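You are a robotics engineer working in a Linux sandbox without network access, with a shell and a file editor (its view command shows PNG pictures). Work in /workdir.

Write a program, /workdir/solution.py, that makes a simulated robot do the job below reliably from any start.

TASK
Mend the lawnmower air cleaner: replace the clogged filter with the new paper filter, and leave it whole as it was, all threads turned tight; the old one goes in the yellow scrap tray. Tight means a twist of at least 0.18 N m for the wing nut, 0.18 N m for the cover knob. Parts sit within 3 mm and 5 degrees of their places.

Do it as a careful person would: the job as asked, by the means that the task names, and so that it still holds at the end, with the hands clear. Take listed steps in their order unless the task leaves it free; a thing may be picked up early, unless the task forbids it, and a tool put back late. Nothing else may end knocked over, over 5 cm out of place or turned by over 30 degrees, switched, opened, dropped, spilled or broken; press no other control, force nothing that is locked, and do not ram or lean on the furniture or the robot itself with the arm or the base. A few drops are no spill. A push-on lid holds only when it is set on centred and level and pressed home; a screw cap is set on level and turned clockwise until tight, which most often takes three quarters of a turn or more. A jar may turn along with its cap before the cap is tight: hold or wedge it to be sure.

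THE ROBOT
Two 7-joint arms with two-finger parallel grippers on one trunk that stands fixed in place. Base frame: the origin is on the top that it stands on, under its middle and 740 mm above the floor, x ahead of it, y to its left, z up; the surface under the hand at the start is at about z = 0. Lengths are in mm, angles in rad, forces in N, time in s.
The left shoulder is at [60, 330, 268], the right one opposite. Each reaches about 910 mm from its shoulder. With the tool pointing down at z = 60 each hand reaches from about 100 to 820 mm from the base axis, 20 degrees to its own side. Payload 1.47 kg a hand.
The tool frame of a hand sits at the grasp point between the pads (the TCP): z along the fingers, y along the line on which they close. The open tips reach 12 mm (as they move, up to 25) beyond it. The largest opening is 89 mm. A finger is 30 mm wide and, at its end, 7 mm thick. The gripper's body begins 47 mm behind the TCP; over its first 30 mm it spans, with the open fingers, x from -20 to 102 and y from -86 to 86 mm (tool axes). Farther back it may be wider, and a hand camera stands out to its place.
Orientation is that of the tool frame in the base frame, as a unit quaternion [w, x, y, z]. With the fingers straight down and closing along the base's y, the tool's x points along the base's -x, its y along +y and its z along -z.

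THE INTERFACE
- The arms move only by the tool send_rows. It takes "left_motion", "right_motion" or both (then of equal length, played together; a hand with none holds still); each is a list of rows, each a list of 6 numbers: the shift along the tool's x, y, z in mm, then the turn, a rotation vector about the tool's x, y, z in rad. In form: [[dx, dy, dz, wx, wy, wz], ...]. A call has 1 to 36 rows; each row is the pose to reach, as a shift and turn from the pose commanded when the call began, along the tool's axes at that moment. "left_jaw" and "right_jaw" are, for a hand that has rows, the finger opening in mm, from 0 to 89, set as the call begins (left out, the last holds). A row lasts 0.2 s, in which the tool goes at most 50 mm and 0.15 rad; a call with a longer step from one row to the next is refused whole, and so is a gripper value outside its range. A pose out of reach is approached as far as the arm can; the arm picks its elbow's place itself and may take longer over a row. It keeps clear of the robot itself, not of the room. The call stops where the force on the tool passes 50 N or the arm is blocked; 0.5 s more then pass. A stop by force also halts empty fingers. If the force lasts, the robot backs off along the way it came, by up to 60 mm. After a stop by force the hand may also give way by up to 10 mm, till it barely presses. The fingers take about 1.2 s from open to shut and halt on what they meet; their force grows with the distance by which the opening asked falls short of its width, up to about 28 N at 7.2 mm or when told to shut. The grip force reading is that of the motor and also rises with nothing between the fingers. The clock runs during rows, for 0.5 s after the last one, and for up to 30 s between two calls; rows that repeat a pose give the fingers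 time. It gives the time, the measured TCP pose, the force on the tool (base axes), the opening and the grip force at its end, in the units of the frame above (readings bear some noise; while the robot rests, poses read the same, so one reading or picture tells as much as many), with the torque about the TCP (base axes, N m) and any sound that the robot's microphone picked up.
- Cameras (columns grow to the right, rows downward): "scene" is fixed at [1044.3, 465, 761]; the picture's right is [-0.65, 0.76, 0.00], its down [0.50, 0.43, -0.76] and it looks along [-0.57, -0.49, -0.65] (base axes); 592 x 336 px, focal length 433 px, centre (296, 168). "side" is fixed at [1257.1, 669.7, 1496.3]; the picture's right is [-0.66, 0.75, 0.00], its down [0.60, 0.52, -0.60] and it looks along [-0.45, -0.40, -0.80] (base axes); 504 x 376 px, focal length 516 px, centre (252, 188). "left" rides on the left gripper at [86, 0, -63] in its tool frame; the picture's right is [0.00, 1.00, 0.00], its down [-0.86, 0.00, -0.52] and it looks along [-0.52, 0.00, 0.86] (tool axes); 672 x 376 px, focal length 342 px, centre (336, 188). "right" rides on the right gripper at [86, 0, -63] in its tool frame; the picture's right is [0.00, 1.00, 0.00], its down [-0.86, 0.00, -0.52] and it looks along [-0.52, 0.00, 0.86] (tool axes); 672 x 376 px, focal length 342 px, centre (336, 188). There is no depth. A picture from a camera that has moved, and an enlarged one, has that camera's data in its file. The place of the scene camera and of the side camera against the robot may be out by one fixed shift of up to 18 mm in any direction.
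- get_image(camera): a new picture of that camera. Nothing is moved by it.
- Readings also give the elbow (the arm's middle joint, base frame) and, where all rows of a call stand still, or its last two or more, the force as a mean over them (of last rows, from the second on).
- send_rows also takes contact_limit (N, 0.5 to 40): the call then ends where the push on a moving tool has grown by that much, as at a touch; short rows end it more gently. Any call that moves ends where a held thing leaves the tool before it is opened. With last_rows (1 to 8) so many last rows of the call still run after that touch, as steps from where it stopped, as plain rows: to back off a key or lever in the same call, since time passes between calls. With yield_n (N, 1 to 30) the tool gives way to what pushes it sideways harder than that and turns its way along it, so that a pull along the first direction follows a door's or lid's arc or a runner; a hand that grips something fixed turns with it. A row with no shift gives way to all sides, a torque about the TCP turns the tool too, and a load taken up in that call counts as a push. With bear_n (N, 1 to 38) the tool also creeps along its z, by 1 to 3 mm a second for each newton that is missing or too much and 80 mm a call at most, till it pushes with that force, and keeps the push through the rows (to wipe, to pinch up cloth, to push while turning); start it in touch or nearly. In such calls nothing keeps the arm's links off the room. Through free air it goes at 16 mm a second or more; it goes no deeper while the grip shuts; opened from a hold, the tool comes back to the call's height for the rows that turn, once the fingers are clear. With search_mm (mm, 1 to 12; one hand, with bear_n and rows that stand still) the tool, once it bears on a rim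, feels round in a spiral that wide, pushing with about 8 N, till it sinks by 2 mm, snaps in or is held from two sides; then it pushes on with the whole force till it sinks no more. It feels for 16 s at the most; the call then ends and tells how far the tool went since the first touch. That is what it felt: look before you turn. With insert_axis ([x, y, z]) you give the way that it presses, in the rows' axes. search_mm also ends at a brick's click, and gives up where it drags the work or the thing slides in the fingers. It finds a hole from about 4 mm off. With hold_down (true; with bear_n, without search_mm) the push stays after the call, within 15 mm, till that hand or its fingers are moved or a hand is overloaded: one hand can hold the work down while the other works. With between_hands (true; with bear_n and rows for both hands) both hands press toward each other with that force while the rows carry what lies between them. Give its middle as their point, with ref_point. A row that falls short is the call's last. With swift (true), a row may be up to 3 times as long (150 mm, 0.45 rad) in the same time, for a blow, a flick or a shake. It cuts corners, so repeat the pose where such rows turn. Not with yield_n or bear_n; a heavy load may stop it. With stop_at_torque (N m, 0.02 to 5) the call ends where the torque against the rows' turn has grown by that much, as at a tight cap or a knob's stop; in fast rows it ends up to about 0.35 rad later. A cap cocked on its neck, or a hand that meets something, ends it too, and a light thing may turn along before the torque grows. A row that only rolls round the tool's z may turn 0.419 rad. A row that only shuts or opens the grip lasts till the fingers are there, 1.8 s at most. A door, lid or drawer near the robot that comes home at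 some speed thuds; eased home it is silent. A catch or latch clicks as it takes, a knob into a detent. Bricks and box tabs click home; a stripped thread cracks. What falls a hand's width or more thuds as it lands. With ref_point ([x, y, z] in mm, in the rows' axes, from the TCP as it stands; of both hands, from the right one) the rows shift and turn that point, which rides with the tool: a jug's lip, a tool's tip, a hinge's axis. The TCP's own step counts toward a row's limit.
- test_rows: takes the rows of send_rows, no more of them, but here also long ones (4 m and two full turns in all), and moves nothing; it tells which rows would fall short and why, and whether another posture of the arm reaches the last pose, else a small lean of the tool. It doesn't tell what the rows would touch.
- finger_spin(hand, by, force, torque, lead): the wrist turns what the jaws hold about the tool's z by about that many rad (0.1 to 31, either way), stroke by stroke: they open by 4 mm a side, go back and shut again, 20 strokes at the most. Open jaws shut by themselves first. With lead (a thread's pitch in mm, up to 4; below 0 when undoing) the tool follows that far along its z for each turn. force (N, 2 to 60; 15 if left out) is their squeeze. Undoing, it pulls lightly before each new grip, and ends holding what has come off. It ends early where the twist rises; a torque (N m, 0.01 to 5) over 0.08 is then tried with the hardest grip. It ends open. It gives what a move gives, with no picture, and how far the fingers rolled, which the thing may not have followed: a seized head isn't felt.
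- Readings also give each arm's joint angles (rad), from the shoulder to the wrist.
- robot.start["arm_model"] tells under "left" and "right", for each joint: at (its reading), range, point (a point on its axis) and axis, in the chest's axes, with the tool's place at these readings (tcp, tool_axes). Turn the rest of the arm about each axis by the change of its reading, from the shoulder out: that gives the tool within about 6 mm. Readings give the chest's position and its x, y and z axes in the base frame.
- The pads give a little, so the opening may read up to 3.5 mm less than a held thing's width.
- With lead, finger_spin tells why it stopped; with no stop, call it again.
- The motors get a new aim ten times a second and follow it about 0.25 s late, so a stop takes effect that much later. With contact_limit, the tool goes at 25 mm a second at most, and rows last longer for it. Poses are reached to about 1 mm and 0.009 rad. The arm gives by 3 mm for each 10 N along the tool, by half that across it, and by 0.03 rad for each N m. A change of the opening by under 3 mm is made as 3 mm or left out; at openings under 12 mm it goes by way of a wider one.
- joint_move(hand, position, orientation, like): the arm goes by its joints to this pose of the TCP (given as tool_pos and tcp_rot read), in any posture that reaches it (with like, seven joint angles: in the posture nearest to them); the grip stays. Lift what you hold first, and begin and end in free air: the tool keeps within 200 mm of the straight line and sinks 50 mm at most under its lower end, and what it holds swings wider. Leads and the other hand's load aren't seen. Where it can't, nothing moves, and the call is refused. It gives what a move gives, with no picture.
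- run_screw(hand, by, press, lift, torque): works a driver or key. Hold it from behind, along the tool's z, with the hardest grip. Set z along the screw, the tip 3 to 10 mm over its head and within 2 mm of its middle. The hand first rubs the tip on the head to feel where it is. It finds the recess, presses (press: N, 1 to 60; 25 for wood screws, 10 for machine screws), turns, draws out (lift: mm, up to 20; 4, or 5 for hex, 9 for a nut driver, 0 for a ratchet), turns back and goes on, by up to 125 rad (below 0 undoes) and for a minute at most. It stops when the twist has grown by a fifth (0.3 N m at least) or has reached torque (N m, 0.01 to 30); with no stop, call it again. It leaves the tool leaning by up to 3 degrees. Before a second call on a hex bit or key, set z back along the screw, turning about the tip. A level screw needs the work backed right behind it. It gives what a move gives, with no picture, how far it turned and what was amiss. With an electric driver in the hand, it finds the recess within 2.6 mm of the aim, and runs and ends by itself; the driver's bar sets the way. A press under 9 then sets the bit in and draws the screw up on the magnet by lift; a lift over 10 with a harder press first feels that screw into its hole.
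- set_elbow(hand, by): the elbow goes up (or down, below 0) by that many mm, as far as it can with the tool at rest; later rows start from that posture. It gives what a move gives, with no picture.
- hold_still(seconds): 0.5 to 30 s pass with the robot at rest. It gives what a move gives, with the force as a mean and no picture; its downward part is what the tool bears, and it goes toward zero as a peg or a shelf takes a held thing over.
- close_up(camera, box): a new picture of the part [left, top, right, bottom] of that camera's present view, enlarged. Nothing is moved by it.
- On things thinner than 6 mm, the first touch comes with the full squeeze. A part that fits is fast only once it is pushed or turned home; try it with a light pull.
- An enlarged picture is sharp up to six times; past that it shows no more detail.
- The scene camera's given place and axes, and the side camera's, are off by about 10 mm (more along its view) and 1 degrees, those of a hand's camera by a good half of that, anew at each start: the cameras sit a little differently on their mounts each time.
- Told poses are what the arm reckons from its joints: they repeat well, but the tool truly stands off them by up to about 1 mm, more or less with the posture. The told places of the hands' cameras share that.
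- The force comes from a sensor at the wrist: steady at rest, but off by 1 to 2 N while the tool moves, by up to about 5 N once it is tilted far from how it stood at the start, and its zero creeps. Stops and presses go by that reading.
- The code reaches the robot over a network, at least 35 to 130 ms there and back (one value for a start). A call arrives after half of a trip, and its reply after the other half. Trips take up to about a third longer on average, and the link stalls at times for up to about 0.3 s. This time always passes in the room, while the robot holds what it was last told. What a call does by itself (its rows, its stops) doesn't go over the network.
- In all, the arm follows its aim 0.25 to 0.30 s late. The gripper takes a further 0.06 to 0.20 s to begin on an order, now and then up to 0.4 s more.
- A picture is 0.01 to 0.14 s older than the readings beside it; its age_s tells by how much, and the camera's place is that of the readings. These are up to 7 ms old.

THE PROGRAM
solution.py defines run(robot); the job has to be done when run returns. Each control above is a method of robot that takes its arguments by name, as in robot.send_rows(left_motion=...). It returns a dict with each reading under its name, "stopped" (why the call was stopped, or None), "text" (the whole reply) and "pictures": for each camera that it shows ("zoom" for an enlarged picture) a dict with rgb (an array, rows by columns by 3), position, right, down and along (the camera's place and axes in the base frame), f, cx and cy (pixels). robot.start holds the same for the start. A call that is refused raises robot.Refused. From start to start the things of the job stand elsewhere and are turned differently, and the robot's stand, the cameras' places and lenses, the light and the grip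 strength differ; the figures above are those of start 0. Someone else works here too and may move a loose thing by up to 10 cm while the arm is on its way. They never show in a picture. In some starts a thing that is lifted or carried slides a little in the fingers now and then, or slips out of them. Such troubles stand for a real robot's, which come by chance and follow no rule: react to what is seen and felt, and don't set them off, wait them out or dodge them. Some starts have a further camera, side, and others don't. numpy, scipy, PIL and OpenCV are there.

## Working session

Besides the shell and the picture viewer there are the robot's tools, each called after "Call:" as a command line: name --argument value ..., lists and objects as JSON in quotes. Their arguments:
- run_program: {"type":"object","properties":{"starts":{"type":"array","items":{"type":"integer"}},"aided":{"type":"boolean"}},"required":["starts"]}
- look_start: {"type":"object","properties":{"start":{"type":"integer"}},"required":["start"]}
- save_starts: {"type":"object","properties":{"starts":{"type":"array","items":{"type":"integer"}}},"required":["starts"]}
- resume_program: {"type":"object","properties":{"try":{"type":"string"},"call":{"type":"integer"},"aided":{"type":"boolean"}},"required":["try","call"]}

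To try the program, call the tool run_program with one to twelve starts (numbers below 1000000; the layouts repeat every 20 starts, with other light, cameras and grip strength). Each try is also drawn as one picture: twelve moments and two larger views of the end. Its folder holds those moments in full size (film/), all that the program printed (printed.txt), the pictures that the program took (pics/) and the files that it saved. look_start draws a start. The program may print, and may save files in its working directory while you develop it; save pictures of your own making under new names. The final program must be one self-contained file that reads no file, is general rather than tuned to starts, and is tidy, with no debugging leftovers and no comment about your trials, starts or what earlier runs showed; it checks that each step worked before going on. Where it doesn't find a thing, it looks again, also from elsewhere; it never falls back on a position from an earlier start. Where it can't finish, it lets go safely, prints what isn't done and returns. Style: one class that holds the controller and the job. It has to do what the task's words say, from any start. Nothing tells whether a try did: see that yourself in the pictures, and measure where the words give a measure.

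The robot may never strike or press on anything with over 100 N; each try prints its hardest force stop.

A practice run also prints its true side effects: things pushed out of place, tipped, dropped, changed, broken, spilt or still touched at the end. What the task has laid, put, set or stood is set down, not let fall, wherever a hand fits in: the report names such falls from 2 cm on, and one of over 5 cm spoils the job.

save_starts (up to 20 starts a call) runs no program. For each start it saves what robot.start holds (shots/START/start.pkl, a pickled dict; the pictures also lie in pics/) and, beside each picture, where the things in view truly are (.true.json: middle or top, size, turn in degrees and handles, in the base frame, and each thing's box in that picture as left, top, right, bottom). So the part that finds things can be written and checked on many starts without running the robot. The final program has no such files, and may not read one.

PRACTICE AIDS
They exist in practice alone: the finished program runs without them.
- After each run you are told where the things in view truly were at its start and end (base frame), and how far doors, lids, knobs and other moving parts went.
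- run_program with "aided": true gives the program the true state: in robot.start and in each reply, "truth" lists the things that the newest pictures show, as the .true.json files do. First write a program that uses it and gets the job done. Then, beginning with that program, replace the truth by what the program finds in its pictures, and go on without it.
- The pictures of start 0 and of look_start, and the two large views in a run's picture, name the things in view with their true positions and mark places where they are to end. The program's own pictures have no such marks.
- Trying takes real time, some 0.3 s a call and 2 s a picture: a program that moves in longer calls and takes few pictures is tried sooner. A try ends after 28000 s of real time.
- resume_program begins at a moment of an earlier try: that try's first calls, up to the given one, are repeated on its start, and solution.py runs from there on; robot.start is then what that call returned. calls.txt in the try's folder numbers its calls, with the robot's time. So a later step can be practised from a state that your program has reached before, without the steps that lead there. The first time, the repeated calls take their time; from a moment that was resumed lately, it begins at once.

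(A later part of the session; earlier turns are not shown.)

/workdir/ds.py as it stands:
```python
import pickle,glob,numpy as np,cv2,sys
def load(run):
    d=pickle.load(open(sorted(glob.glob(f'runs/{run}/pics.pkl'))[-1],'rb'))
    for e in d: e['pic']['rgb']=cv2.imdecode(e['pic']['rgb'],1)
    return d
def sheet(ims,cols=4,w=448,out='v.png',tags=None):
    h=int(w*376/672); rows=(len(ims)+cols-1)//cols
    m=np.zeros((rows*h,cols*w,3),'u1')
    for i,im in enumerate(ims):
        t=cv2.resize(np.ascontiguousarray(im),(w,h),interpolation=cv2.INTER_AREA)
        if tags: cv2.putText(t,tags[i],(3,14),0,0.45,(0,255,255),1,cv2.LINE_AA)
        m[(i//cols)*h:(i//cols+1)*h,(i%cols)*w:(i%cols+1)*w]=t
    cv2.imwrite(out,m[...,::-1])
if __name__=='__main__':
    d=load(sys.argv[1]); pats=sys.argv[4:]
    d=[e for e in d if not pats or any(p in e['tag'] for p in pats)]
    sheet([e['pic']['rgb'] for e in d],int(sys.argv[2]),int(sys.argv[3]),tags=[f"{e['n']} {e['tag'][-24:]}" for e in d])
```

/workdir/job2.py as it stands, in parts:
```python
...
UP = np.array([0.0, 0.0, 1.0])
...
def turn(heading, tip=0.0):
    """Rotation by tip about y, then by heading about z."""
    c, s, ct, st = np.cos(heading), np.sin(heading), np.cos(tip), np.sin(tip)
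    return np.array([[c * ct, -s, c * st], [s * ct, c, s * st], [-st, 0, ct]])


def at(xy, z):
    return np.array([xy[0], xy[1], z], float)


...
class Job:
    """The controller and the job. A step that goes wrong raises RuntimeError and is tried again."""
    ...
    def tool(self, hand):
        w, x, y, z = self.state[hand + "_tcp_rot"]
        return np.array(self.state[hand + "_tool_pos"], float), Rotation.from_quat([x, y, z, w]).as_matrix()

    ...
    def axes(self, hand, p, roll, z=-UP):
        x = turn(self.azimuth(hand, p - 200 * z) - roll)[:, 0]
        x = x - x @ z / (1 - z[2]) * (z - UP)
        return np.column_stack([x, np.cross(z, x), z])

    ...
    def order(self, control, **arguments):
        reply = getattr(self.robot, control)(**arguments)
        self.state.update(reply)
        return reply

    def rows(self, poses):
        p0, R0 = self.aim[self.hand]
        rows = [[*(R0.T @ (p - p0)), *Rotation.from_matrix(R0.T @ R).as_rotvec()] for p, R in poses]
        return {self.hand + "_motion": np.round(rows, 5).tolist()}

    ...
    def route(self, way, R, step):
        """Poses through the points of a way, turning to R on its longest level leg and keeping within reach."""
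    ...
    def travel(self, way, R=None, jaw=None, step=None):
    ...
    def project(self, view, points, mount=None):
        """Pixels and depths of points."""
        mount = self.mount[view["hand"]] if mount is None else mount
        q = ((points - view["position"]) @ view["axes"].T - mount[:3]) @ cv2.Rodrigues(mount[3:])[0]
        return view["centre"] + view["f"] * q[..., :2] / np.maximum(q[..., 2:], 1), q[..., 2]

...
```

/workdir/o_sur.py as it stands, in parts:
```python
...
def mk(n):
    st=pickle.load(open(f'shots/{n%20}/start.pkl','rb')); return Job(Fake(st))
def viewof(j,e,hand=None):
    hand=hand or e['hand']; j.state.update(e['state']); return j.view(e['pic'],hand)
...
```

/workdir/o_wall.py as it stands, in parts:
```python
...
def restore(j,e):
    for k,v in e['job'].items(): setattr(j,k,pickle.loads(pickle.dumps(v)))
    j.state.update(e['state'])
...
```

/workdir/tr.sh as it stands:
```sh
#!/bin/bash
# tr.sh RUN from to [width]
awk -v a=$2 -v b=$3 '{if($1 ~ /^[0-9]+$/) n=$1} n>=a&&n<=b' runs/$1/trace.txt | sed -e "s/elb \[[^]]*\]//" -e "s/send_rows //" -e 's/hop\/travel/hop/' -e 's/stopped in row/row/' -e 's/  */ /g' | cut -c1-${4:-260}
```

Call:
run_program --starts '[9,3]' --aided true

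```text
start 9: the program ran to its end; ended at 187 s after 77 calls; force stops 0; side effects: none; picture: runs/028_start9/film.png
truly, at the start (base frame, mm): mower carburettor middle [248.0, -37.0, 84.0], turned -100.0 degrees; paper filter middle [359.0, -242.0, 26.0], turned 120.0 degrees; air filter cover middle [248.0, -37.0, 113.0], turned -100.0 degrees; cover knob middle [248.0, -37.0, 163.0], turned -100.0 degrees; yellow scrap tray top [358.0, 170.0, 4.0], turned -90.0 degrees; leaflet middle [555.0, -86.0, 133.0], turned -92.0 degrees; yellow scrap tray middle [358.0, 170.0, 18.0], turned -90.0 degrees
truly, at the end (base frame, mm): mower carburettor middle [248.0, -37.0, 84.0], turned -100.0 degrees; paper filter middle [359.0, -242.0, 26.0], turned 120.0 degrees; air filter cover middle [248.0, -37.0, 113.0], turned -100.0 degrees; cover knob middle [490.0, 250.0, 10.0], turned 143.0 degrees; yellow scrap tray top [358.0, 170.0, 4.0], turned -90.0 degrees; yellow scrap tray middle [358.0, 170.0, 18.0], turned -90.0 degrees; leaflet middle [555.0, -86.0, 133.0], turned -92.0 degrees
knob:  at call 67 erect/fetch/examine/examine/look_around/hop/travel Trouble: a pose was out of reach.
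  at call 69 erect/fetch/examine/examine/look_around/hop/travel Trouble: a pose was out of reach.
  at call 71 erect/fetch/examine/examine/look_around/hop/travel Trouble: a pose was out of reach.
  at call 73 erect/fetch/examine/examine/look_around/hop/travel Trouble: a pose was out of reach.
  at call 75 erect/fetch/examine/examine/look_around/hop/travel Trouble: a pose was out of reach.
  at call 77 erect/fetch/examine/examine/look_around/hop/travel Trouble: a pose was out of reach.
CRASH 77 RuntimeError('a pose was out of reach') [('run', 1253), ('run', 1246), ('attempt', 1204), ('attempt', 1117)]
main left calls 77 sim 187.3 cpu 11

start 3: the program ran to its end; ended at 579 s after 276 calls; force stops 0; side effects: none; picture: runs/028_start3/film.png
truly, at the start (base frame, mm): mower carburettor middle [427.0, 38.0, 84.0], turned -110.0 degrees; paper filter middle [487.0, -269.0, 26.0], turned -158.0 degrees; air filter cover middle [427.0, 38.0, 113.0], turned -110.0 degrees; cover knob middle [427.0, 38.0, 163.0], turned -110.0 degrees; yellow scrap tray top [458.0, 270.0, 4.0], turned -90.0 degrees; yellow scrap tray middle [458.0, 270.0, 18.0], turned -90.0 degrees; pliers middle [148.0, 250.0, 8.0], turned -92.0 degrees
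truly, at the end (base frame, mm): mower carburettor middle [427.0, 38.0, 84.0], turned -110.0 degrees; paper filter middle [487.0, -269.0, 26.0], turned -158.0 degrees; air filter cover middle [66.0, 220.0, 39.0], turned -93.0 degrees; wing nut middle [427.0, 38.0, 137.0], turned -110.0 degrees; cover knob middle [290.0, 111.0, 10.0], turned -120.0 degrees; clogged filter middle [427.0, 38.0, 104.0], turned -110.0 degrees; yellow scrap tray top [458.0, 270.0, 4.0], turned -90.0 degrees; pliers middle [148.0, 250.0, 8.0], turned -92.0 degrees
knob: 0 => tilt 0 [-0.  1.] call 80
knob:  at call 94 toss/hop/travel Trouble: stopped in row 25 (right hand): the arm was blocked; the commanded pose is now the measured one.
  at call 96 recover/recover/set_down/hop/travel Trouble: the knob slipped out of the fingers.
 90  at call 116 toss/fetch/set_down/hop/travel Trouble: the knob slipped out of the fingers.
 0  at call 137 toss/hop/travel Trouble: stopped in row 29 (right hand): the arm was blocked (forearm on something outside); the commanded pose is now the measured one.
 0 0 => tilt 0 [1. 1.] call 176
  at call 191 remove/set_down/hop/travel Trouble: the cover slipped out of the fingers.
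  at call 216 remove/examine/examine/find/hop/travel Trouble: a pose was out of reach.
  at call 231 remove/examine/examine/find/hop/travel Trouble: a pose was out of reach.
  at call 246 remove/examine/examine/find/hop/travel Trouble: a pose was out of reach.
  at call 261 remove/examine/examine/find/hop/travel Trouble: a pose was out of reach.
  at call 276 remove/examine/examine/find/hop/travel Trouble: a pose was out of reach.
CRASH 276 RuntimeError('a pose was out of reach') [('run', 1253), ('run', 1242), ('attempt', 1204), ('attempt', 1117)]
main right calls 276 sim 578.5 cpu 50
```

```bash
cd /workdir; ./tr.sh 028_start9 56 69 330; echo; ./tr.sh 028_start3 90 97 330
```

```text
56 get_image fetch/pick/locate/look taken
 NOTE knob 0.50 0.32 d[-0.8 -0. ] h-15/121.0 tip0.0 z0 | 0.50 0.31 d[-0.8 -0. ] h-15/121.0 tip0.0 z0
57 155.4 l toss/fetch/pick/travel [ 379.2 -111.7 71.2] lean 0.0 q7 2.398 F [0.2, -0.4, 0.2] Tz 0.0 w 48.0 None 
58 159.1 l toss/fetch/pick/slide [ 378.7 -110.5 26.6] lean 0.0 q7 2.423 F [0.1, -0.4, 0.1] Tz 0.0 w 48.0 None 
59 160.7 l fetch/pick/shut/jaws [ 378.8 -110.5 26.5] lean 0.0 q7 2.423 F [-0.2, -0.3, 0.4] Tz 0.0 w 32.8 None 
60 161.7 l fetch/pick/lift/slide [ 379.1 -110.4 36.7] lean 0.0 q7 2.416 F [-0.1, -0.2, -0.3] Tz 0.0 w 32.8 knob in-hand [-1. 0. 17.] tilt 0 yaw 121.0 
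61 test_rows toss/first_in_reach/reaches every row is in reach
62 167.0 l toss/hop [498.9 251.2 122. ] lean 1.03 q7 2.88 F [1.2, -0.1, -0.5] Tz 0.0 w 32.8 knob in-hand [-0. 0. 17.] tilt 59 yaw 64.0 
63 168.6 l toss/jaws [498.5 250.2 121.8] lean 1.03 q7 2.878 F [0.8, 0.3, -0.1] Tz -0.04 w 80.4 None ['heard: thud']
64 172.1 hold_still l toss [498.5 250.2 121.8] lean 1.03 q7 2.878 F [1.0, 0.2, 0.0] Tz -0.04 w 80.4 None 
65 175.5 l toss/travel [413.3 250.3 230.4] lean 0.0 q7 2.475 F [0.0, -0.3, 0.0] Tz 0.0 w 80.4 None 
STEP erect ('knob',)
66 get_image examine/examine/locate/look taken
 NOTE knob 0.40 0.30 d[-1. 0.9] h0/143.0 tip0.0 z0 | 0.40 0.30 d[-1. 0.9] h0/143.0 tip0.0 z0 | 0.39 0.31 d[-0.8 0.7] h-0/143.0 tip3.1 z0 | 0.39 0.31 d[-0.8 0.7] h-0/143.0 tip3.1 z0 | 0.35 0.14 d[-7.4 2. ] h170/143.0 tip1.6 z0 | 0.35 0.12 d[-6. 2.5] h163/143.0 tip1.6 z0 | 0.25 0.15 d[-264.3 -193.2] h0/143.0 tip0.0 z10 | 0.25 0.15
67 178.9 l examine/look_around/hop [451.7 251. 229.9] lean 0.0 q7 3.061 F [0.3, -0.3, 0.2] Tz 0.0 w 88.8 None ['left hand out of reach, approached as far as the arm can: row 8 (row 8: joint 6, 7 at its end (1 is at the shoulder); short by 5.0 mm and 0.105 rad)']
TROUBLE a pose was out of reach
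68 179.7 l recover/recover/jaws [451.5 250.9 229.9] lean 0.0 q7 3.06 F [0.1, -0.3, 0.0] Tz 0.0 w 88.8 None 
69 180.6 l examine/look_around/hop [451.7 252.5 229.8] lean 0.0 q7 3.063 F [0.0, -0.5, 0.0] Tz 0.0 w 88.8 None ['left hand out of reach, approached as far as the arm can: row 1 (row 1: joint 6, 7 at its end (1 is at the shoulder); short by 3.0 mm and 0.052 rad)']
TROUBLE a pose was out of reach

90 215.0 r toss/fetch/pick/slide [289.8 110.1 26.2] lean 0.0 q7 -2.471 F [0.2, -0.1, -0.1] Tz -0.02 w 48.1 None 
91 216.5 r fetch/pick/shut/jaws [289.8 110.2 26.2] lean 0.0 q7 -2.471 F [0.2, -0.2, 0.1] Tz -0.02 w 32.7 None 
92 217.6 r fetch/pick/lift/slide [290.1 110.3 36.1] lean 0.0 q7 -2.457 F [0.2, -0.3, -0.2] Tz -0.02 w 32.7 knob in-hand [ 0. -0. 17.] tilt 0 yaw 16.0 
93 test_rows toss/first_in_reach/reaches every row is in reach
94 224.2 r toss/hop [272.7 53.4 183.2] lean 1.75 q7 -2.623 F [0.3, -1.0, 0.3] Tz -0.16 w 32.7 knob in-hand [-0. 0. 17.] tilt 100 yaw 18.0 row 25 (right hand): the arm was blocked; the commanded pose is now the measured one ['the right forearm leant on something, up to 35 N', 'hardest press of base, trunk or arm so far: 31 N', 's
TROUBLE row 25 (right hand): the arm was blocked; the commanded pose is now the measured one
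95 225.1 r recover/recover/jaws [272.3 53.4 183.8] lean 1.75 q7 -2.625 F [0.2, -0.8, 0.4] Tz -0.17 w 32.7 knob in-hand [ 0. 1. 17.] tilt 100 yaw 18.0 ['the right forearm leant on something, up to 20 N', 'hardest press of base, trunk or arm so far: 31 N', 'stops so far: 1']
96 228.8 r recover/set_down/hop [288.4 104.7 182.6] lean 0.09 q7 -1.323 F [0.3, -0.1, 0.1] Tz -0.02 w 0.0 knob in-hand [-10. -6. 165.] tilt 90 yaw -120.0 row 14 (right hand): the held thing left the tool; the commanded pose is now the measured one ['the right forearm leant on something, up to 18 N', 'heard: thud', 'hardest press
TROUBLE the knob slipped out of the fingers
97 229.7 r recover/recover/jaws [288.4 104.8 182.6] lean 0.1 q7 -1.325 F [0.2, -0.2, 0.2] Tz -0.02 w 0.0 knob in-hand [-11. -6. 165.] tilt 90 yaw -120.0 ['hardest press of base, trunk or arm so far: 31 N', 'stops so far: 1']
```

```bash
cd /workdir && ./tr.sh 028_start3 188 217 300
```

```text
188 398.5 r fetch/pick/shut/jaws [427.2 37.7 160.1] lean 0.0 q7 0.468 F [0.1, -0.2, 0.4] Tz -0.01 w 48.1 None ['hardest press of base, trunk or arm so far: 34 N', 'stops so far: 2']
189 399.8 r fetch/pick/lift/slide [427.4 37.2 170.2] lean 0.0 q7 0.457 F [0.1, -0.1, -0.8] Tz -0.02 w 48.1 cover in-hand [ 0. -1. 47.] tilt 0 yaw -110.0 ['hardest press of base, trunk or arm so far: 34 N', 'stops so far: 2']
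190 402.2 r fetch/pick/lift/travel [427.2 37. 271.8] lean 0.0 q7 0.379 F [0.2, -0.1, -0.6] Tz -0.02 w 48.1 cover in-hand [-0. -0. 47.] tilt 0 yaw -110.0 ['hardest press of base, trunk or arm so far: 34 N', 'stops so far: 2']
191 405.6 r remove/set_down/hop [230.7 10.6 240.5] lean 0.0 q7 0.541 F [0.4, -0.2, 0.2] Tz -0.02 w 15.1 cover in-hand [ 68. -259. 197.] tilt 126 yaw -9.0 row 13 (right hand): the held thing left the tool; the commanded pose is now the measured one ['heard: thud', 'hardest press of base, trunk or arm
TROUBLE the cover slipped out of the fingers
192 406.5 r recover/recover/jaws [230.8 10.5 240.6] lean 0.0 q7 0.541 F [0.1, 0.0, 0.0] Tz -0.02 w 0.0 cover in-hand [ 92. -244. 202.] tilt 90 yaw -93.0 ['hardest press of base, trunk or arm so far: 34 N', 'stops so far: 2']
193 411.2 hold_still r recover/recover [230.8 10.5 240.7] lean 0.0 q7 0.541 F [0.3, 0.1, 0.1] Tz -0.02 w 0.0 cover in-hand [ 98. -248. 202.] tilt 90 yaw -93.0 ['hardest press of base, trunk or arm so far: 34 N', 'stops so far: 2']
194 412.9 r recover/recover/jaws [230.8 10.5 240.6] lean 0.0 q7 0.541 F [0.3, 0.0, 0.1] Tz -0.02 w 45.6 None ['hardest press of base, trunk or arm so far: 34 N', 'stops so far: 2']
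195 get_image examine/examine/locate/look taken
 NOTE cover 0.12 0.07 d[ 36.9 -11.9] h87/-93.0 tip1.6 z0 | 0.11 0.07 d[ 36.5 -11.9] h86/-93.0 tip1.6 z0 | 0.06 0.11 d[16.4 0. ] h0/-93.0 tip3.1 z0 | 0.05 0.09 d[ 44.5 -15.9] h-0/-93.0 tip0.0 z0 | 0.05 0.08 d[ 30.9 -11. ] h0/-93.0 tip0.0 z0 | -0.00 0.01 d[ 54.3 -49.4] h0/-93.0 tip3.1 z0
196 415.5 r view_carburettor/look_at_stud/hop [419.2 29.1 228.1] lean 0.0 q7 0.407 F [0.2, 0.3, 0.6] Tz -0.01 w 45.6 None ['hardest press of base, trunk or arm so far: 34 N', 'stops so far: 2']
197 get_image on_stud/view_carburettor/look_at_stud/look taken
 NOTE carburettor 0.55 0.32 d[ 0.8 -0.7] h69/-110.0 tip0.0 z0 | 0.48 0.30 d[ 0.9 -0.7] h69/-110.0 tip0.0 z0
 NOTE cover -1.00 0.16 d[ 361.4 -182.7] h0/-93.0 tip0.0 z72
198 419.8 r examine/find/hop [230.2 10.6 320. ] lean 0.0 q7 1.901 F [0.3, -0.3, 0.3] Tz 0.0 w 88.8 None ['hardest press of base, trunk or arm so far: 34 N', 'stops so far: 2']
199 get_image examine/find/locate/look taken
 NOTE cover 0.26 0.13 d[97.6 38.8] h169/-93.0 tip1.6 z0 | 0.20 0.09 d[ 38.4 -36.1] h36/-93.0 tip1.6 z0 | 0.20 0.14 d[15.1 0.8] h0/-93.0 tip3.1 z0 | 0.20 0.13 d[15.2 0.8] h0/-93.0 tip3.1 z0 | 0.19 0.13 d[ 35.7 -22.8] h331/-93.0 tip1.6 z0 | 0.17 0.14 d[97.6 38. ] h0/-93.0 tip3.1 z0 | 0.16 0.13 d[106.5
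200 422.6 r examine/find/hop [231.1 10.8 320.2] lean 0.0 q7 0.49 F [0.3, 0.1, 0.0] Tz -0.01 w 88.8 None ['hardest press of base, trunk or arm so far: 34 N', 'stops so far: 2']
201 get_image examine/find/locate/look taken
 NOTE cover 0.13 0.11 d[-3.3 -0.9] h-0/-93.0 tip0.0 z0 | 0.13 0.11 d[-1.3 -3.5] h-0/-93.0 tip0.0 z0 | 0.12 0.07 d[-3.1 -6.7] h90/-93.0 tip1.6 z0 | 0.09 0.04 d[ -1.7 -11.5] h127/-93.0 tip1.6 z0 | 0.07 0.07 d[-13. 1.7] h0/-93.0 tip3.1 z0 | 0.03 0.03 d[-50.1 -14.7] h-0/-93.0 tip3.1 z0
202 425.0 r examine/find/hop [231.5 10.3 320. ] lean 0.0 q7 -0.869 F [0.2, -0.1, -0.1] Tz -0.01 w 88.8 None ['hardest press of base, trunk or arm so far: 34 N', 'stops so far: 2']
203 get_image examine/find/locate/look taken
 NOTE cover 
204 431.3 r examine/find/hop [264.7 -71.1 320.3] lean 0.0 q7 1.974 F [0.3, -0.2, 0.1] Tz -0.02 w 88.8 None ['hardest press of base, trunk or arm so far: 34 N', 'stops so far: 2']
205 get_image examine/find/locate/look taken
 NOTE cover 0.23 0.14 d[-3. 1.8] h-0/-93.0 tip3.1 z0 | 0.20 0.12 d[ 45.6 -39.5] h92/-93.0 tip1.6 z0 | 0.19 0.09 d[107.2 30. ] h155/-93.0 tip1.6 z0 | 0.19 0.08 d[ 28. -37.7] h90/-93.0 tip1.6 z0 | 0.14 0.15 d[38. -6.4] h-0/-93.0 tip3.1 z0 | 0.14 0.23 d[89.4 12.6] h262/-93.0 tip1.6 z0 | 0.10 0.10 d[ 26
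206 434.8 r examine/find/hop [264.9 -71.1 320.5] lean 0.01 q7 -0.731 F [0.2, -0.1, -0.2] Tz -0.01 w 88.8 None ['hardest press of base, trunk or arm so far: 34 N', 'stops so far: 2']
207 get_image examine/find/locate/look taken
 NOTE cover 
208 440.7 r examine/find/hop [407.8 107.5 319.3] lean 0.0 q7 1.885 F [0.3, 0.0, 0.0] Tz -0.01 w 88.8 None ['hardest press of base, trunk or arm so far: 34 N', 'stops so far: 2']
209 get_image examine/find/locate/look taken
 NOTE cover 0.51 0.19 d[14.3 -0.2] h356/-93.0 tip1.6 z0 | 0.50 0.19 d[14.6 -0.4] h-4/-93.0 tip1.6 z0 | 0.40 0.31 d[-5. 1.4] h176/-93.0 tip1.6 z0 | 0.38 0.11 d[ 7.7 -4.3] h-0/-93.0 tip0.0 z0 | 0.38 0.11 d[ 7.7 -4.3] h-0/-93.0 tip0.0 z0 | 0.38 0.11 d[ 7.8 -4.3] h0/-93.0 tip0.0 z0 | 0.20 0.11 d[123.6 4
210 446.2 r examine/look_around/hop [102.2 101.2 119.9] lean 0.0 q7 1.574 F [0.5, 0.0, 0.0] Tz -0.01 w 88.8 None ['hardest press of base, trunk or arm so far: 34 N', 'stops so far: 2']
211 get_image examine/examine/look_around/look taken
212 449.9 r examine/look_around/hop [140.7 102. 120. ] lean 0.0 q7 -0.099 F [-0.4, 0.2, 0.4] Tz -0.02 w 88.8 None ['hardest press of base, trunk or arm so far: 34 N', 'stops so far: 2']
213 get_image examine/examine/look_around/look taken
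214 453.9 r examine/look_around/hop [100.1 101.7 120.2] lean 0.0 q7 -1.756 F [0.2, 0.1, 0.3] Tz -0.02 w 88.8 None ['hardest press of base, trunk or arm so far: 34 N', 'stops so far: 2']
215 get_image examine/examine/look_around/look taken
 NOTE cover 0.23 0.07 d[14.7 -4.9] h200/-93.0 tip1.6 z0 | 0.23 0.08 d[16.4 -3.9] h201/-93.0 tip1.6 z0 | 0.17 0.07 d[25.7 -0. ] h-0/-93.0 tip0.0 z0 | 0.15 0.06 d[ 20. -17.1] h-0/-93.0 tip0.0 z0 | 0.11 0.08 d[ 6.8 -8.8] h-0/-93.0 tip3.1 z0 | 0.11 0.08 d[13.6 -9.8] h-0/-93.0 tip3.1 z0 | 0.09 0.06 d[ -3
216 457.6 r examine/find/hop [101.5 101.2 276.6] lean 0.0 q7 -1.545 F [0.4, 0.1, 0.3] Tz -0.01 w 88.8 None ['right hand out of reach, approached as far as the arm can: row 5 (row 5: the arm would meet the other arm; short by 24.0 mm and 0.0 rad)', 'hardest press of base, trunk or arm so far: 34 N', 
TROUBLE a pose was out of reach
217 458.5 r recover/recover/jaws [101.5 101.3 276.5] lean 0.0 q7 -1.545 F [0.3, 0.0, 0.3] Tz -0.02 w 88.8 None ['hardest press of base, trunk or arm so far: 34 N', 'stops so far: 2']
```

```bash
cd /workdir && python - <<'EOF'
from ds import *
for run in ('028_start9','028_start3'):
    d=load(run)
    for e in d:
        if e['hand'] and (run[-1]=='9' and e['n']>50 or 95<e['n']<180 and e['n']%3==0): print(e['n'],e['state'][e['hand']+'_joint angles'],e['state'][e['hand']+'_tool_pos'])
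ims=[e['pic']['rgb'] for e in d if e['n'] in (199,209,211,213,215)]
f=cv2.imread(sorted(glob.glob('runs/028_start3/film/*'))[-1])[...,::-1]
sheet(ims+[f],3,448)
EOF
./tr.sh 028_start3 98 122 200 | cut -c1-230
```

```text
53 [0.611, 0.408, 0.363, 1.902, -0.185, 0.86, 2.375] [379.8, -109.6, 106.3]
56 [0.632, 0.473, 0.34, 1.918, -0.215, 0.784, 2.398] [379.0, -111.8, 70.8]
66 [-1.789, -0.623, 1.545, 1.915, -2.492, -1.306, 2.475] [413.3, 250.3, 230.4]
105 [-1.267, -0.321, 2.302, 2.091, 0.319, 0.857, -0.227] [294.6, 106.0, 120.0]
123 [-0.304, -0.422, 1.696, 2.278, 0.553, 0.89, 1.292] [115.4, 106.7, 120.0]
147 [-0.047, 0.634, 1.276, 2.042, -0.723, 1.031, 0.504] [290.1, 110.0, 119.7]
162 [-1.206, 0.607, 1.775, 2.061, -0.623, 1.281, 0.483] [487.5, -183.8, 231.0]
168 [-0.588, 1.033, 1.431, 1.808, -1.068, 1.328, -1.054] [545.5, -81.6, 120.4]
171 [-0.532, 1.009, 1.278, 1.833, -1.059, 1.19, -0.459] [545.7, -81.4, 70.8]
98 234.3 hold_still r recover/recover [288.4 104.8 182.6] lean 0.1 q7 -1.325 F [0.1, -0.3, 0.0] Tz -0.02 w 0.0 knob in-hand [-11. -6. 165.] tilt 90 yaw -120.0 ['hardest press of base, trunk or arm so 
99 236.0 r recover/recover/jaws [288.4 104.8 182.5] lean 0.1 q7 -1.325 F [0.2, -0.1, 0.1] Tz -0.02 w 45.6 None ['hardest press of base, trunk or arm so far: 31 N', 'stops so far: 1']
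100 239.1 r recover/recover [288.6 99. 242.7] lean 0.1 q7 -1.267 F [0.3, -0.3, 0.1] Tz -0.01 w 45.6 None ['hardest press of base, trunk or arm so far: 31 N', 'stops so far: 1']
101 get_image examine/examine/locate/look taken
 NOTE knob 0.45 0.38 d[ 2.4 -2.3] h329/-120.0 tip1.6 z0 | 0.44 0.37 d[ 2.4 -2.3] h329/-120.0 tip1.6 z0 | 0.33 0.17 d[-0. -1.5] h-0/-120.0 tip0.0 z0 | 0.33 0.17 d[-0.1 -1.5] h-0/-120.0 tip0.0 z0 | 0.33
102 242.7 r examine/look_around/hop [294.4 106.7 120.2] lean 0.0 q7 -1.85 F [-0.3, -0.2, 0.2] Tz -0.02 w 88.3 None ['hardest press of base, trunk or arm so far: 31 N', 'stops so far: 1']
103 get_image examine/examine/look_around/look taken
104 244.8 r examine/look_around/hop [294.6 106. 120. ] lean 0.0 q7 -0.227 F [0.2, -0.3, 0.3] Tz -0.02 w 88.3 None ['hardest press of base, trunk or arm so far: 31 N', 'stops so far: 1']
105 get_image examine/examine/look_around/look taken
106 247.0 r examine/look_around/hop [294.6 106.5 120. ] lean 0.0 q7 1.309 F [0.2, -0.5, 0.4] Tz -0.01 w 88.3 None ['hardest press of base, trunk or arm so far: 31 N', 'stops so far: 1']
107 get_image examine/examine/look_around/look taken
 NOTE knob 0.50 0.29 d[ 0. -0.9] h150/-120.0 tip1.6 z0 | 0.48 0.31 d[ 1.8 -2. ] h330/-120.0 tip1.6 z0 | 0.39 0.16 d[ 3.3 -1.1] h-0/-120.0 tip3.1 z0 | 0.39 0.16 d[ 3.4 -1. ] h0/-120.0 tip3.1 z0 | 0.33 
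108 test_rows fetch/pick/first_in_reach/reaches every row is in reach
109 250.2 r fetch/pick/hop [293.5 106.8 73.1] lean 0.0 q7 1.152 F [0.0, 0.1, 0.3] Tz -0.01 w 48.3 None ['hardest press of base, trunk or arm so far: 31 N', 'stops so far: 1']
110 get_image fetch/pick/locate/look taken
 NOTE knob 0.56 0.27 d[ 2. -1.1] h327/-120.0 tip1.6 z0 | 0.56 0.27 d[ 1.9 -1.1] h328/-120.0 tip1.6 z0
111 251.3 r toss/fetch/pick/travel [294. 108.2 73.6] lean 0.0 q7 1.152 F [0.1, -0.1, 0.3] Tz -0.02 w 48.3 None ['hardest press of base, trunk or arm so far: 31 N', 'stops so far: 1']
112 255.2 r toss/fetch/pick/slide [294.3 107.6 28.6] lean 0.0 q7 1.093 F [0.0, -0.3, 0.1] Tz -0.01 w 48.3 None ['hardest press of base, trunk or arm so far: 31 N', 'stops so far: 1']
113 256.8 r fetch/pick/shut/jaws [294.2 107.9 28.8] lean 0.0 q7 1.093 F [0.0, -0.3, 0.3] Tz -0.01 w 32.4 None ['hardest press of base, trunk or arm so far: 31 N', 'stops so far: 1']
114 257.8 r fetch/pick/lift/slide [293.4 107.9 39.3] lean 0.0 q7 1.107 F [0.0, -0.3, -0.3] Tz -0.01 w 32.4 knob in-hand [-2. -0. 12.] tilt 90 yaw -120.0 ['hardest press of base, trunk or arm so far: 3
115 test_rows fetch/set_down/first_in_reach/reaches every row is in reach
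116 261.5 r fetch/set_down/hop [289.7 105. 119.6] lean 0.51 q7 0.387 F [0.0, 0.2, 0.6] Tz -0.06 w 0.0 knob in-hand [-195. -28. 55.] tilt 0 yaw -53.0 row 14 (right hand): the held thing left the tool; 
TROUBLE the knob slipped out of the fingers
117 262.4 r recover/recover/jaws [289.7 105. 119.4] lean 0.5 q7 0.389 F [0.0, 0.1, 0.3] Tz -0.06 w 0.0 knob in-hand [-195. -27. 55.] tilt 0 yaw -53.0 ['hardest press of base, trunk or arm so far: 31 N
118 267.1 hold_still r recover/recover [289.7 105. 119.4] lean 0.5 q7 0.389 F [0.0, 0.0, 0.4] Tz -0.05 w 0.0 knob in-hand [-195. -27. 55.] tilt 0 yaw -53.0 ['hardest press of base, trunk or arm so far
119 268.8 r recover/recover/jaws [289.7 105. 119.3] lean 0.5 q7 0.389 F [0.0, 0.0, 0.4] Tz -0.05 w 45.6 None ['hardest press of base, trunk or arm so far: 31 N', 'stops so far: 1']
120 271.9 r recover/recover [274.8 80.2 172.1] lean 0.5 q7 0.311 F [0.1, -0.4, 0.2] Tz -0.04 w 45.6 None ['hardest press of base, trunk or arm so far: 31 N', 'stops so far: 1']
121 get_image examine/examine/locate/look taken
 NOTE knob 0.33 0.25 d[10.1 0.2] h51/-53.0 tip1.6 z0 | 0.33 0.23 d[10.2 0.2] h51/-53.0 tip1.6 z0 | 0.30 0.35 d[-1.8 -1.4] h0/-53.0 tip0.0 z0 | 0.30 0.36 d[-1.6 -1.4] h0/-53.0 tip0.0 z0 | 0.29 0.35 d[ 
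122 275.9 r examine/look_around/hop [115.4 106.7 120. ] lean 0.0 q7 1.292 F [0.2, -0.3, 0.2] Tz -0.02 w 88.8 None ['hardest press of base, trunk or arm so far: 31 N', 'stops so far: 1']
```

View /workdir/v.png

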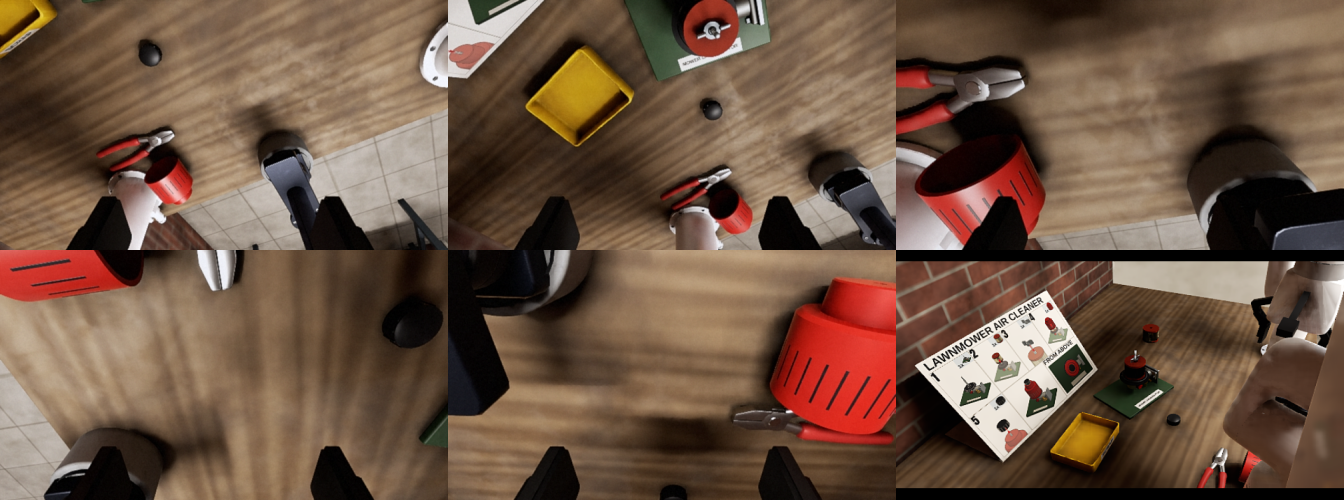

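```bash
cd /workdir && cat > x1.py <<'EOF'


def run(robot):
    import re
    j=Job(robot); like=robot.start['right_joint angles']
    j.hand='left'; p=at(j.shoulder['left']+470*turn(0.8)[:,0],400); j.travel([p],j.axes('left',p,0.0))
    print('left elbow',j.state['left_elbow'])
    j.hand='right'; S=j.shoulder['right']; L=j.shoulder['left']
    def code(p,R):
        poses=j.route([at(p-45*R[:,2],150),p-45*R[:,2],p],R,45); poses=poses[::-(len(poses)//36+1)][::-1]
        t=robot.test_rows(**j.rows(poses))['text']
        if 'fall short' not in t: return '.'
        return 'O' if 'other arm' in t else 'B' if 'body' in t else 'S' if 'itself' in t else 'J' if 'joint' in t else '?'
    p=np.array([380,-200,150.]); j.travel([p],j.axes('right',p,0.0))
    for az in (0.3,1.3):
      for roll in (0,1.57):
        row=[]
        for lean in (0,0.3,0.55):
            z=turn(az,lean)@-UP
            row.append(''.join(code(p,j.axes('right',p,roll,z)) for p in (at(S+r*turn(az)[:,0],40) for r in (100,125,150,175,200))))
        print('own az',az,'roll',roll,row)
    p=np.array([330,50,150.]); j.travel([p],j.axes('right',p,0.0))
    for az in (-1.5,-1.0,-0.4):
      for roll in (0,1.57,-1.57):
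        row=[]
        for lean in (0,0.3,0.55):
            z=turn(az,lean)@-UP
            row.append(''.join(code(p,j.axes('right',p,roll,z)) for p in (at(L+r*turn(az)[:,0],40) for r in (100,130,160,190))))
        print('other az',az,'roll',roll,row)
    # posture reset
    p=np.array([480,-330,200.]); j.travel([p],j.axes('right',p,0.0))
    z=turn(-0.25,-1.1)@-UP; j.travel([p+(60,0,-50)],j.axes('right',p,0.0,z)); print(j.state['right_joint angles'])
    z=turn(0.7,-1.0)@-UP; j.travel([p+(60,0,-50)],j.axes('right',p,0.0,z)); print(j.state['right_joint angles'])
    for q in ([-0.5,0.1,0.5,1.9,2.8,-1.3,0.2],like):
        p=np.array([420,-250,330.]); j.aim['right']=j.tool('right'); R=j.axes('right',p,0.0); x,y,z,w=Rotation.from_matrix(R).as_quat()
        try: r=j.order('joint_move',hand='right',position=p.tolist(),orientation=[w,x,y,z],like=q); print(r['time'],r['right_joint angles'],r['right_tool_pos'],r['stopped'],r['text'][:200])
        except robot.Refused as e: print('refused',e)
EOF
cat job2.py x1.py > solution.py
```

```text
(no output)
```

Call:
run_program --starts '[3]' --aided true

```text
start 3: the program ran to its end; ended at 57 s after 176 calls; force stops 0; side effects: none; picture: runs/029_start3/film.png
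truly, at the start (base frame, mm): mower carburettor middle [427.0, 38.0, 84.0], turned -110.0 degrees; paper filter middle [487.0, -269.0, 26.0], turned -158.0 degrees; air filter cover middle [427.0, 38.0, 113.0], turned -110.0 degrees; cover knob middle [427.0, 38.0, 163.0], turned -110.0 degrees; yellow scrap tray top [458.0, 270.0, 4.0], turned -90.0 degrees; yellow scrap tray middle [458.0, 270.0, 18.0], turned -90.0 degrees; pliers middle [148.0, 250.0, 8.0], turned -92.0 degrees
truly, at the end (base frame, mm): mower carburettor middle [427.0, 38.0, 84.0], turned -110.0 degrees; paper filter middle [487.0, -269.0, 26.0], turned -158.0 degrees; air filter cover middle [427.0, 38.0, 113.0], turned -110.0 degrees; cover knob middle [427.0, 38.0, 163.0], turned -110.0 degrees; yellow scrap tray top [458.0, 270.0, 4.0], turned -90.0 degrees
left elbow [99.1, 368.1, 561.2]
own az 0.3 roll 0 ['BBJ..', '.....', '.....']
own az 0.3 roll 1.57 ['BBB..', 'BB...', 'BB...']
own az 1.3 roll 0 ['BBJ..', '.....', '.....']
own az 1.3 roll 1.57 ['BBB..', 'BB...', 'B....']
other az -1.5 roll 0 ['OOOO', 'OOOO', 'OOO.']
other az -1.5 roll 1.57 ['OOOO', 'OOO.', 'OO..']
other az -1.5 roll -1.57 ['OOOO', 'OOO.', 'OO..']
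other az -1.0 roll 0 ['OOO.', 'OO..', 'O...']
other az -1.0 roll 1.57 ['OOO.', 'O...', 'B...']
other az -1.0 roll -1.57 ['OOOO', 'OOO.', 'OO..']
other az -0.4 roll 0 ['OO..', 'OB..', 'BB..']
other az -0.4 roll 1.57 ['OO..', 'B...', '....']
other az -0.4 roll -1.57 ['OOO.', 'OO..', 'O...']
[-0.112, -0.061, 0.183, 2.599, -2.581, 0.545, 2.382]
[1.677, -0.714, -2.14, 2.323, -1.876, -0.407, 1.635]
55.6 [-0.171, -0.398, 0.316, 2.117, 0.122, 1.405, -0.113] [419.8, -249.7, 330.3] None time: 55.6
left_tool_pos: [387.4, 666.8, 399.8]
left_tcp_rot: [0.002, 0.922, 0.388, -0.001]
left_wrist_force: [0.1, 0.4, -0.3]
left_ft_torque: [-0.07, 0.02, 0.0]
left_gripper_width: 88.8
left_finger_f
57.4 [-0.988, -0.688, 0.86, 2.089, 0.504, 1.548, -0.49] [420.4, -249.9, 329.5] None time: 57.4
left_tool_pos: [387.4, 666.8, 399.8]
left_tcp_rot: [0.002, 0.922, 0.388, -0.001]
left_wrist_force: [0.1, 0.4, -0.3]
left_ft_torque: [-0.07, 0.01, 0.0]
left_gripper_width: 88.8
left_finger_f
```

```bash
cd /workdir && cat > crop.py <<'EOF'
from o_wall import *
def crops(run,name,ns,half=60,size=224):
    d=ds.load(run); j=mk(int(run.split('start')[1])); out=[]
    for e in d:
        if (ns(e) if callable(ns) else e['n'] in ns) and e['job'] and name in e['truth']:
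            restore(j,e); v=viewof(j,e); t=e['truth'][name]; px,dep=j.project(v,np.array([t['centre']]))
            h=int(half*v['f']/dep[0]/2); im=cv2.getRectSubPix(e['pic']['rgb'],(2*h,2*h),tuple(map(float,px[0])))
            im=cv2.resize(im,(size,size),interpolation=cv2.INTER_CUBIC); cv2.putText(im,f"{run[9:]}/{e['n']} t{t['tilt']}",(3,14),0,0.45,(0,255,255),1,cv2.LINE_AA); out.append(im)
    return out
def grid(ims,cols=6,out='v.png',gamma=1.0):
    ims=ims+[0*ims[0]]*(-len(ims)%cols); m=np.vstack([np.hstack(ims[i:i+cols]) for i in range(0,len(ims),cols)])
    cv2.imwrite(out,(255*(m/255.)**gamma).astype('u1')[...,::-1])
EOF
python -c "
from crop import *
grid(crops('028_start3','knob',(101,103,105,107,110,121,123,125,127,130,147,171)),6,gamma=0.6)"
```

```text
(no output)
```

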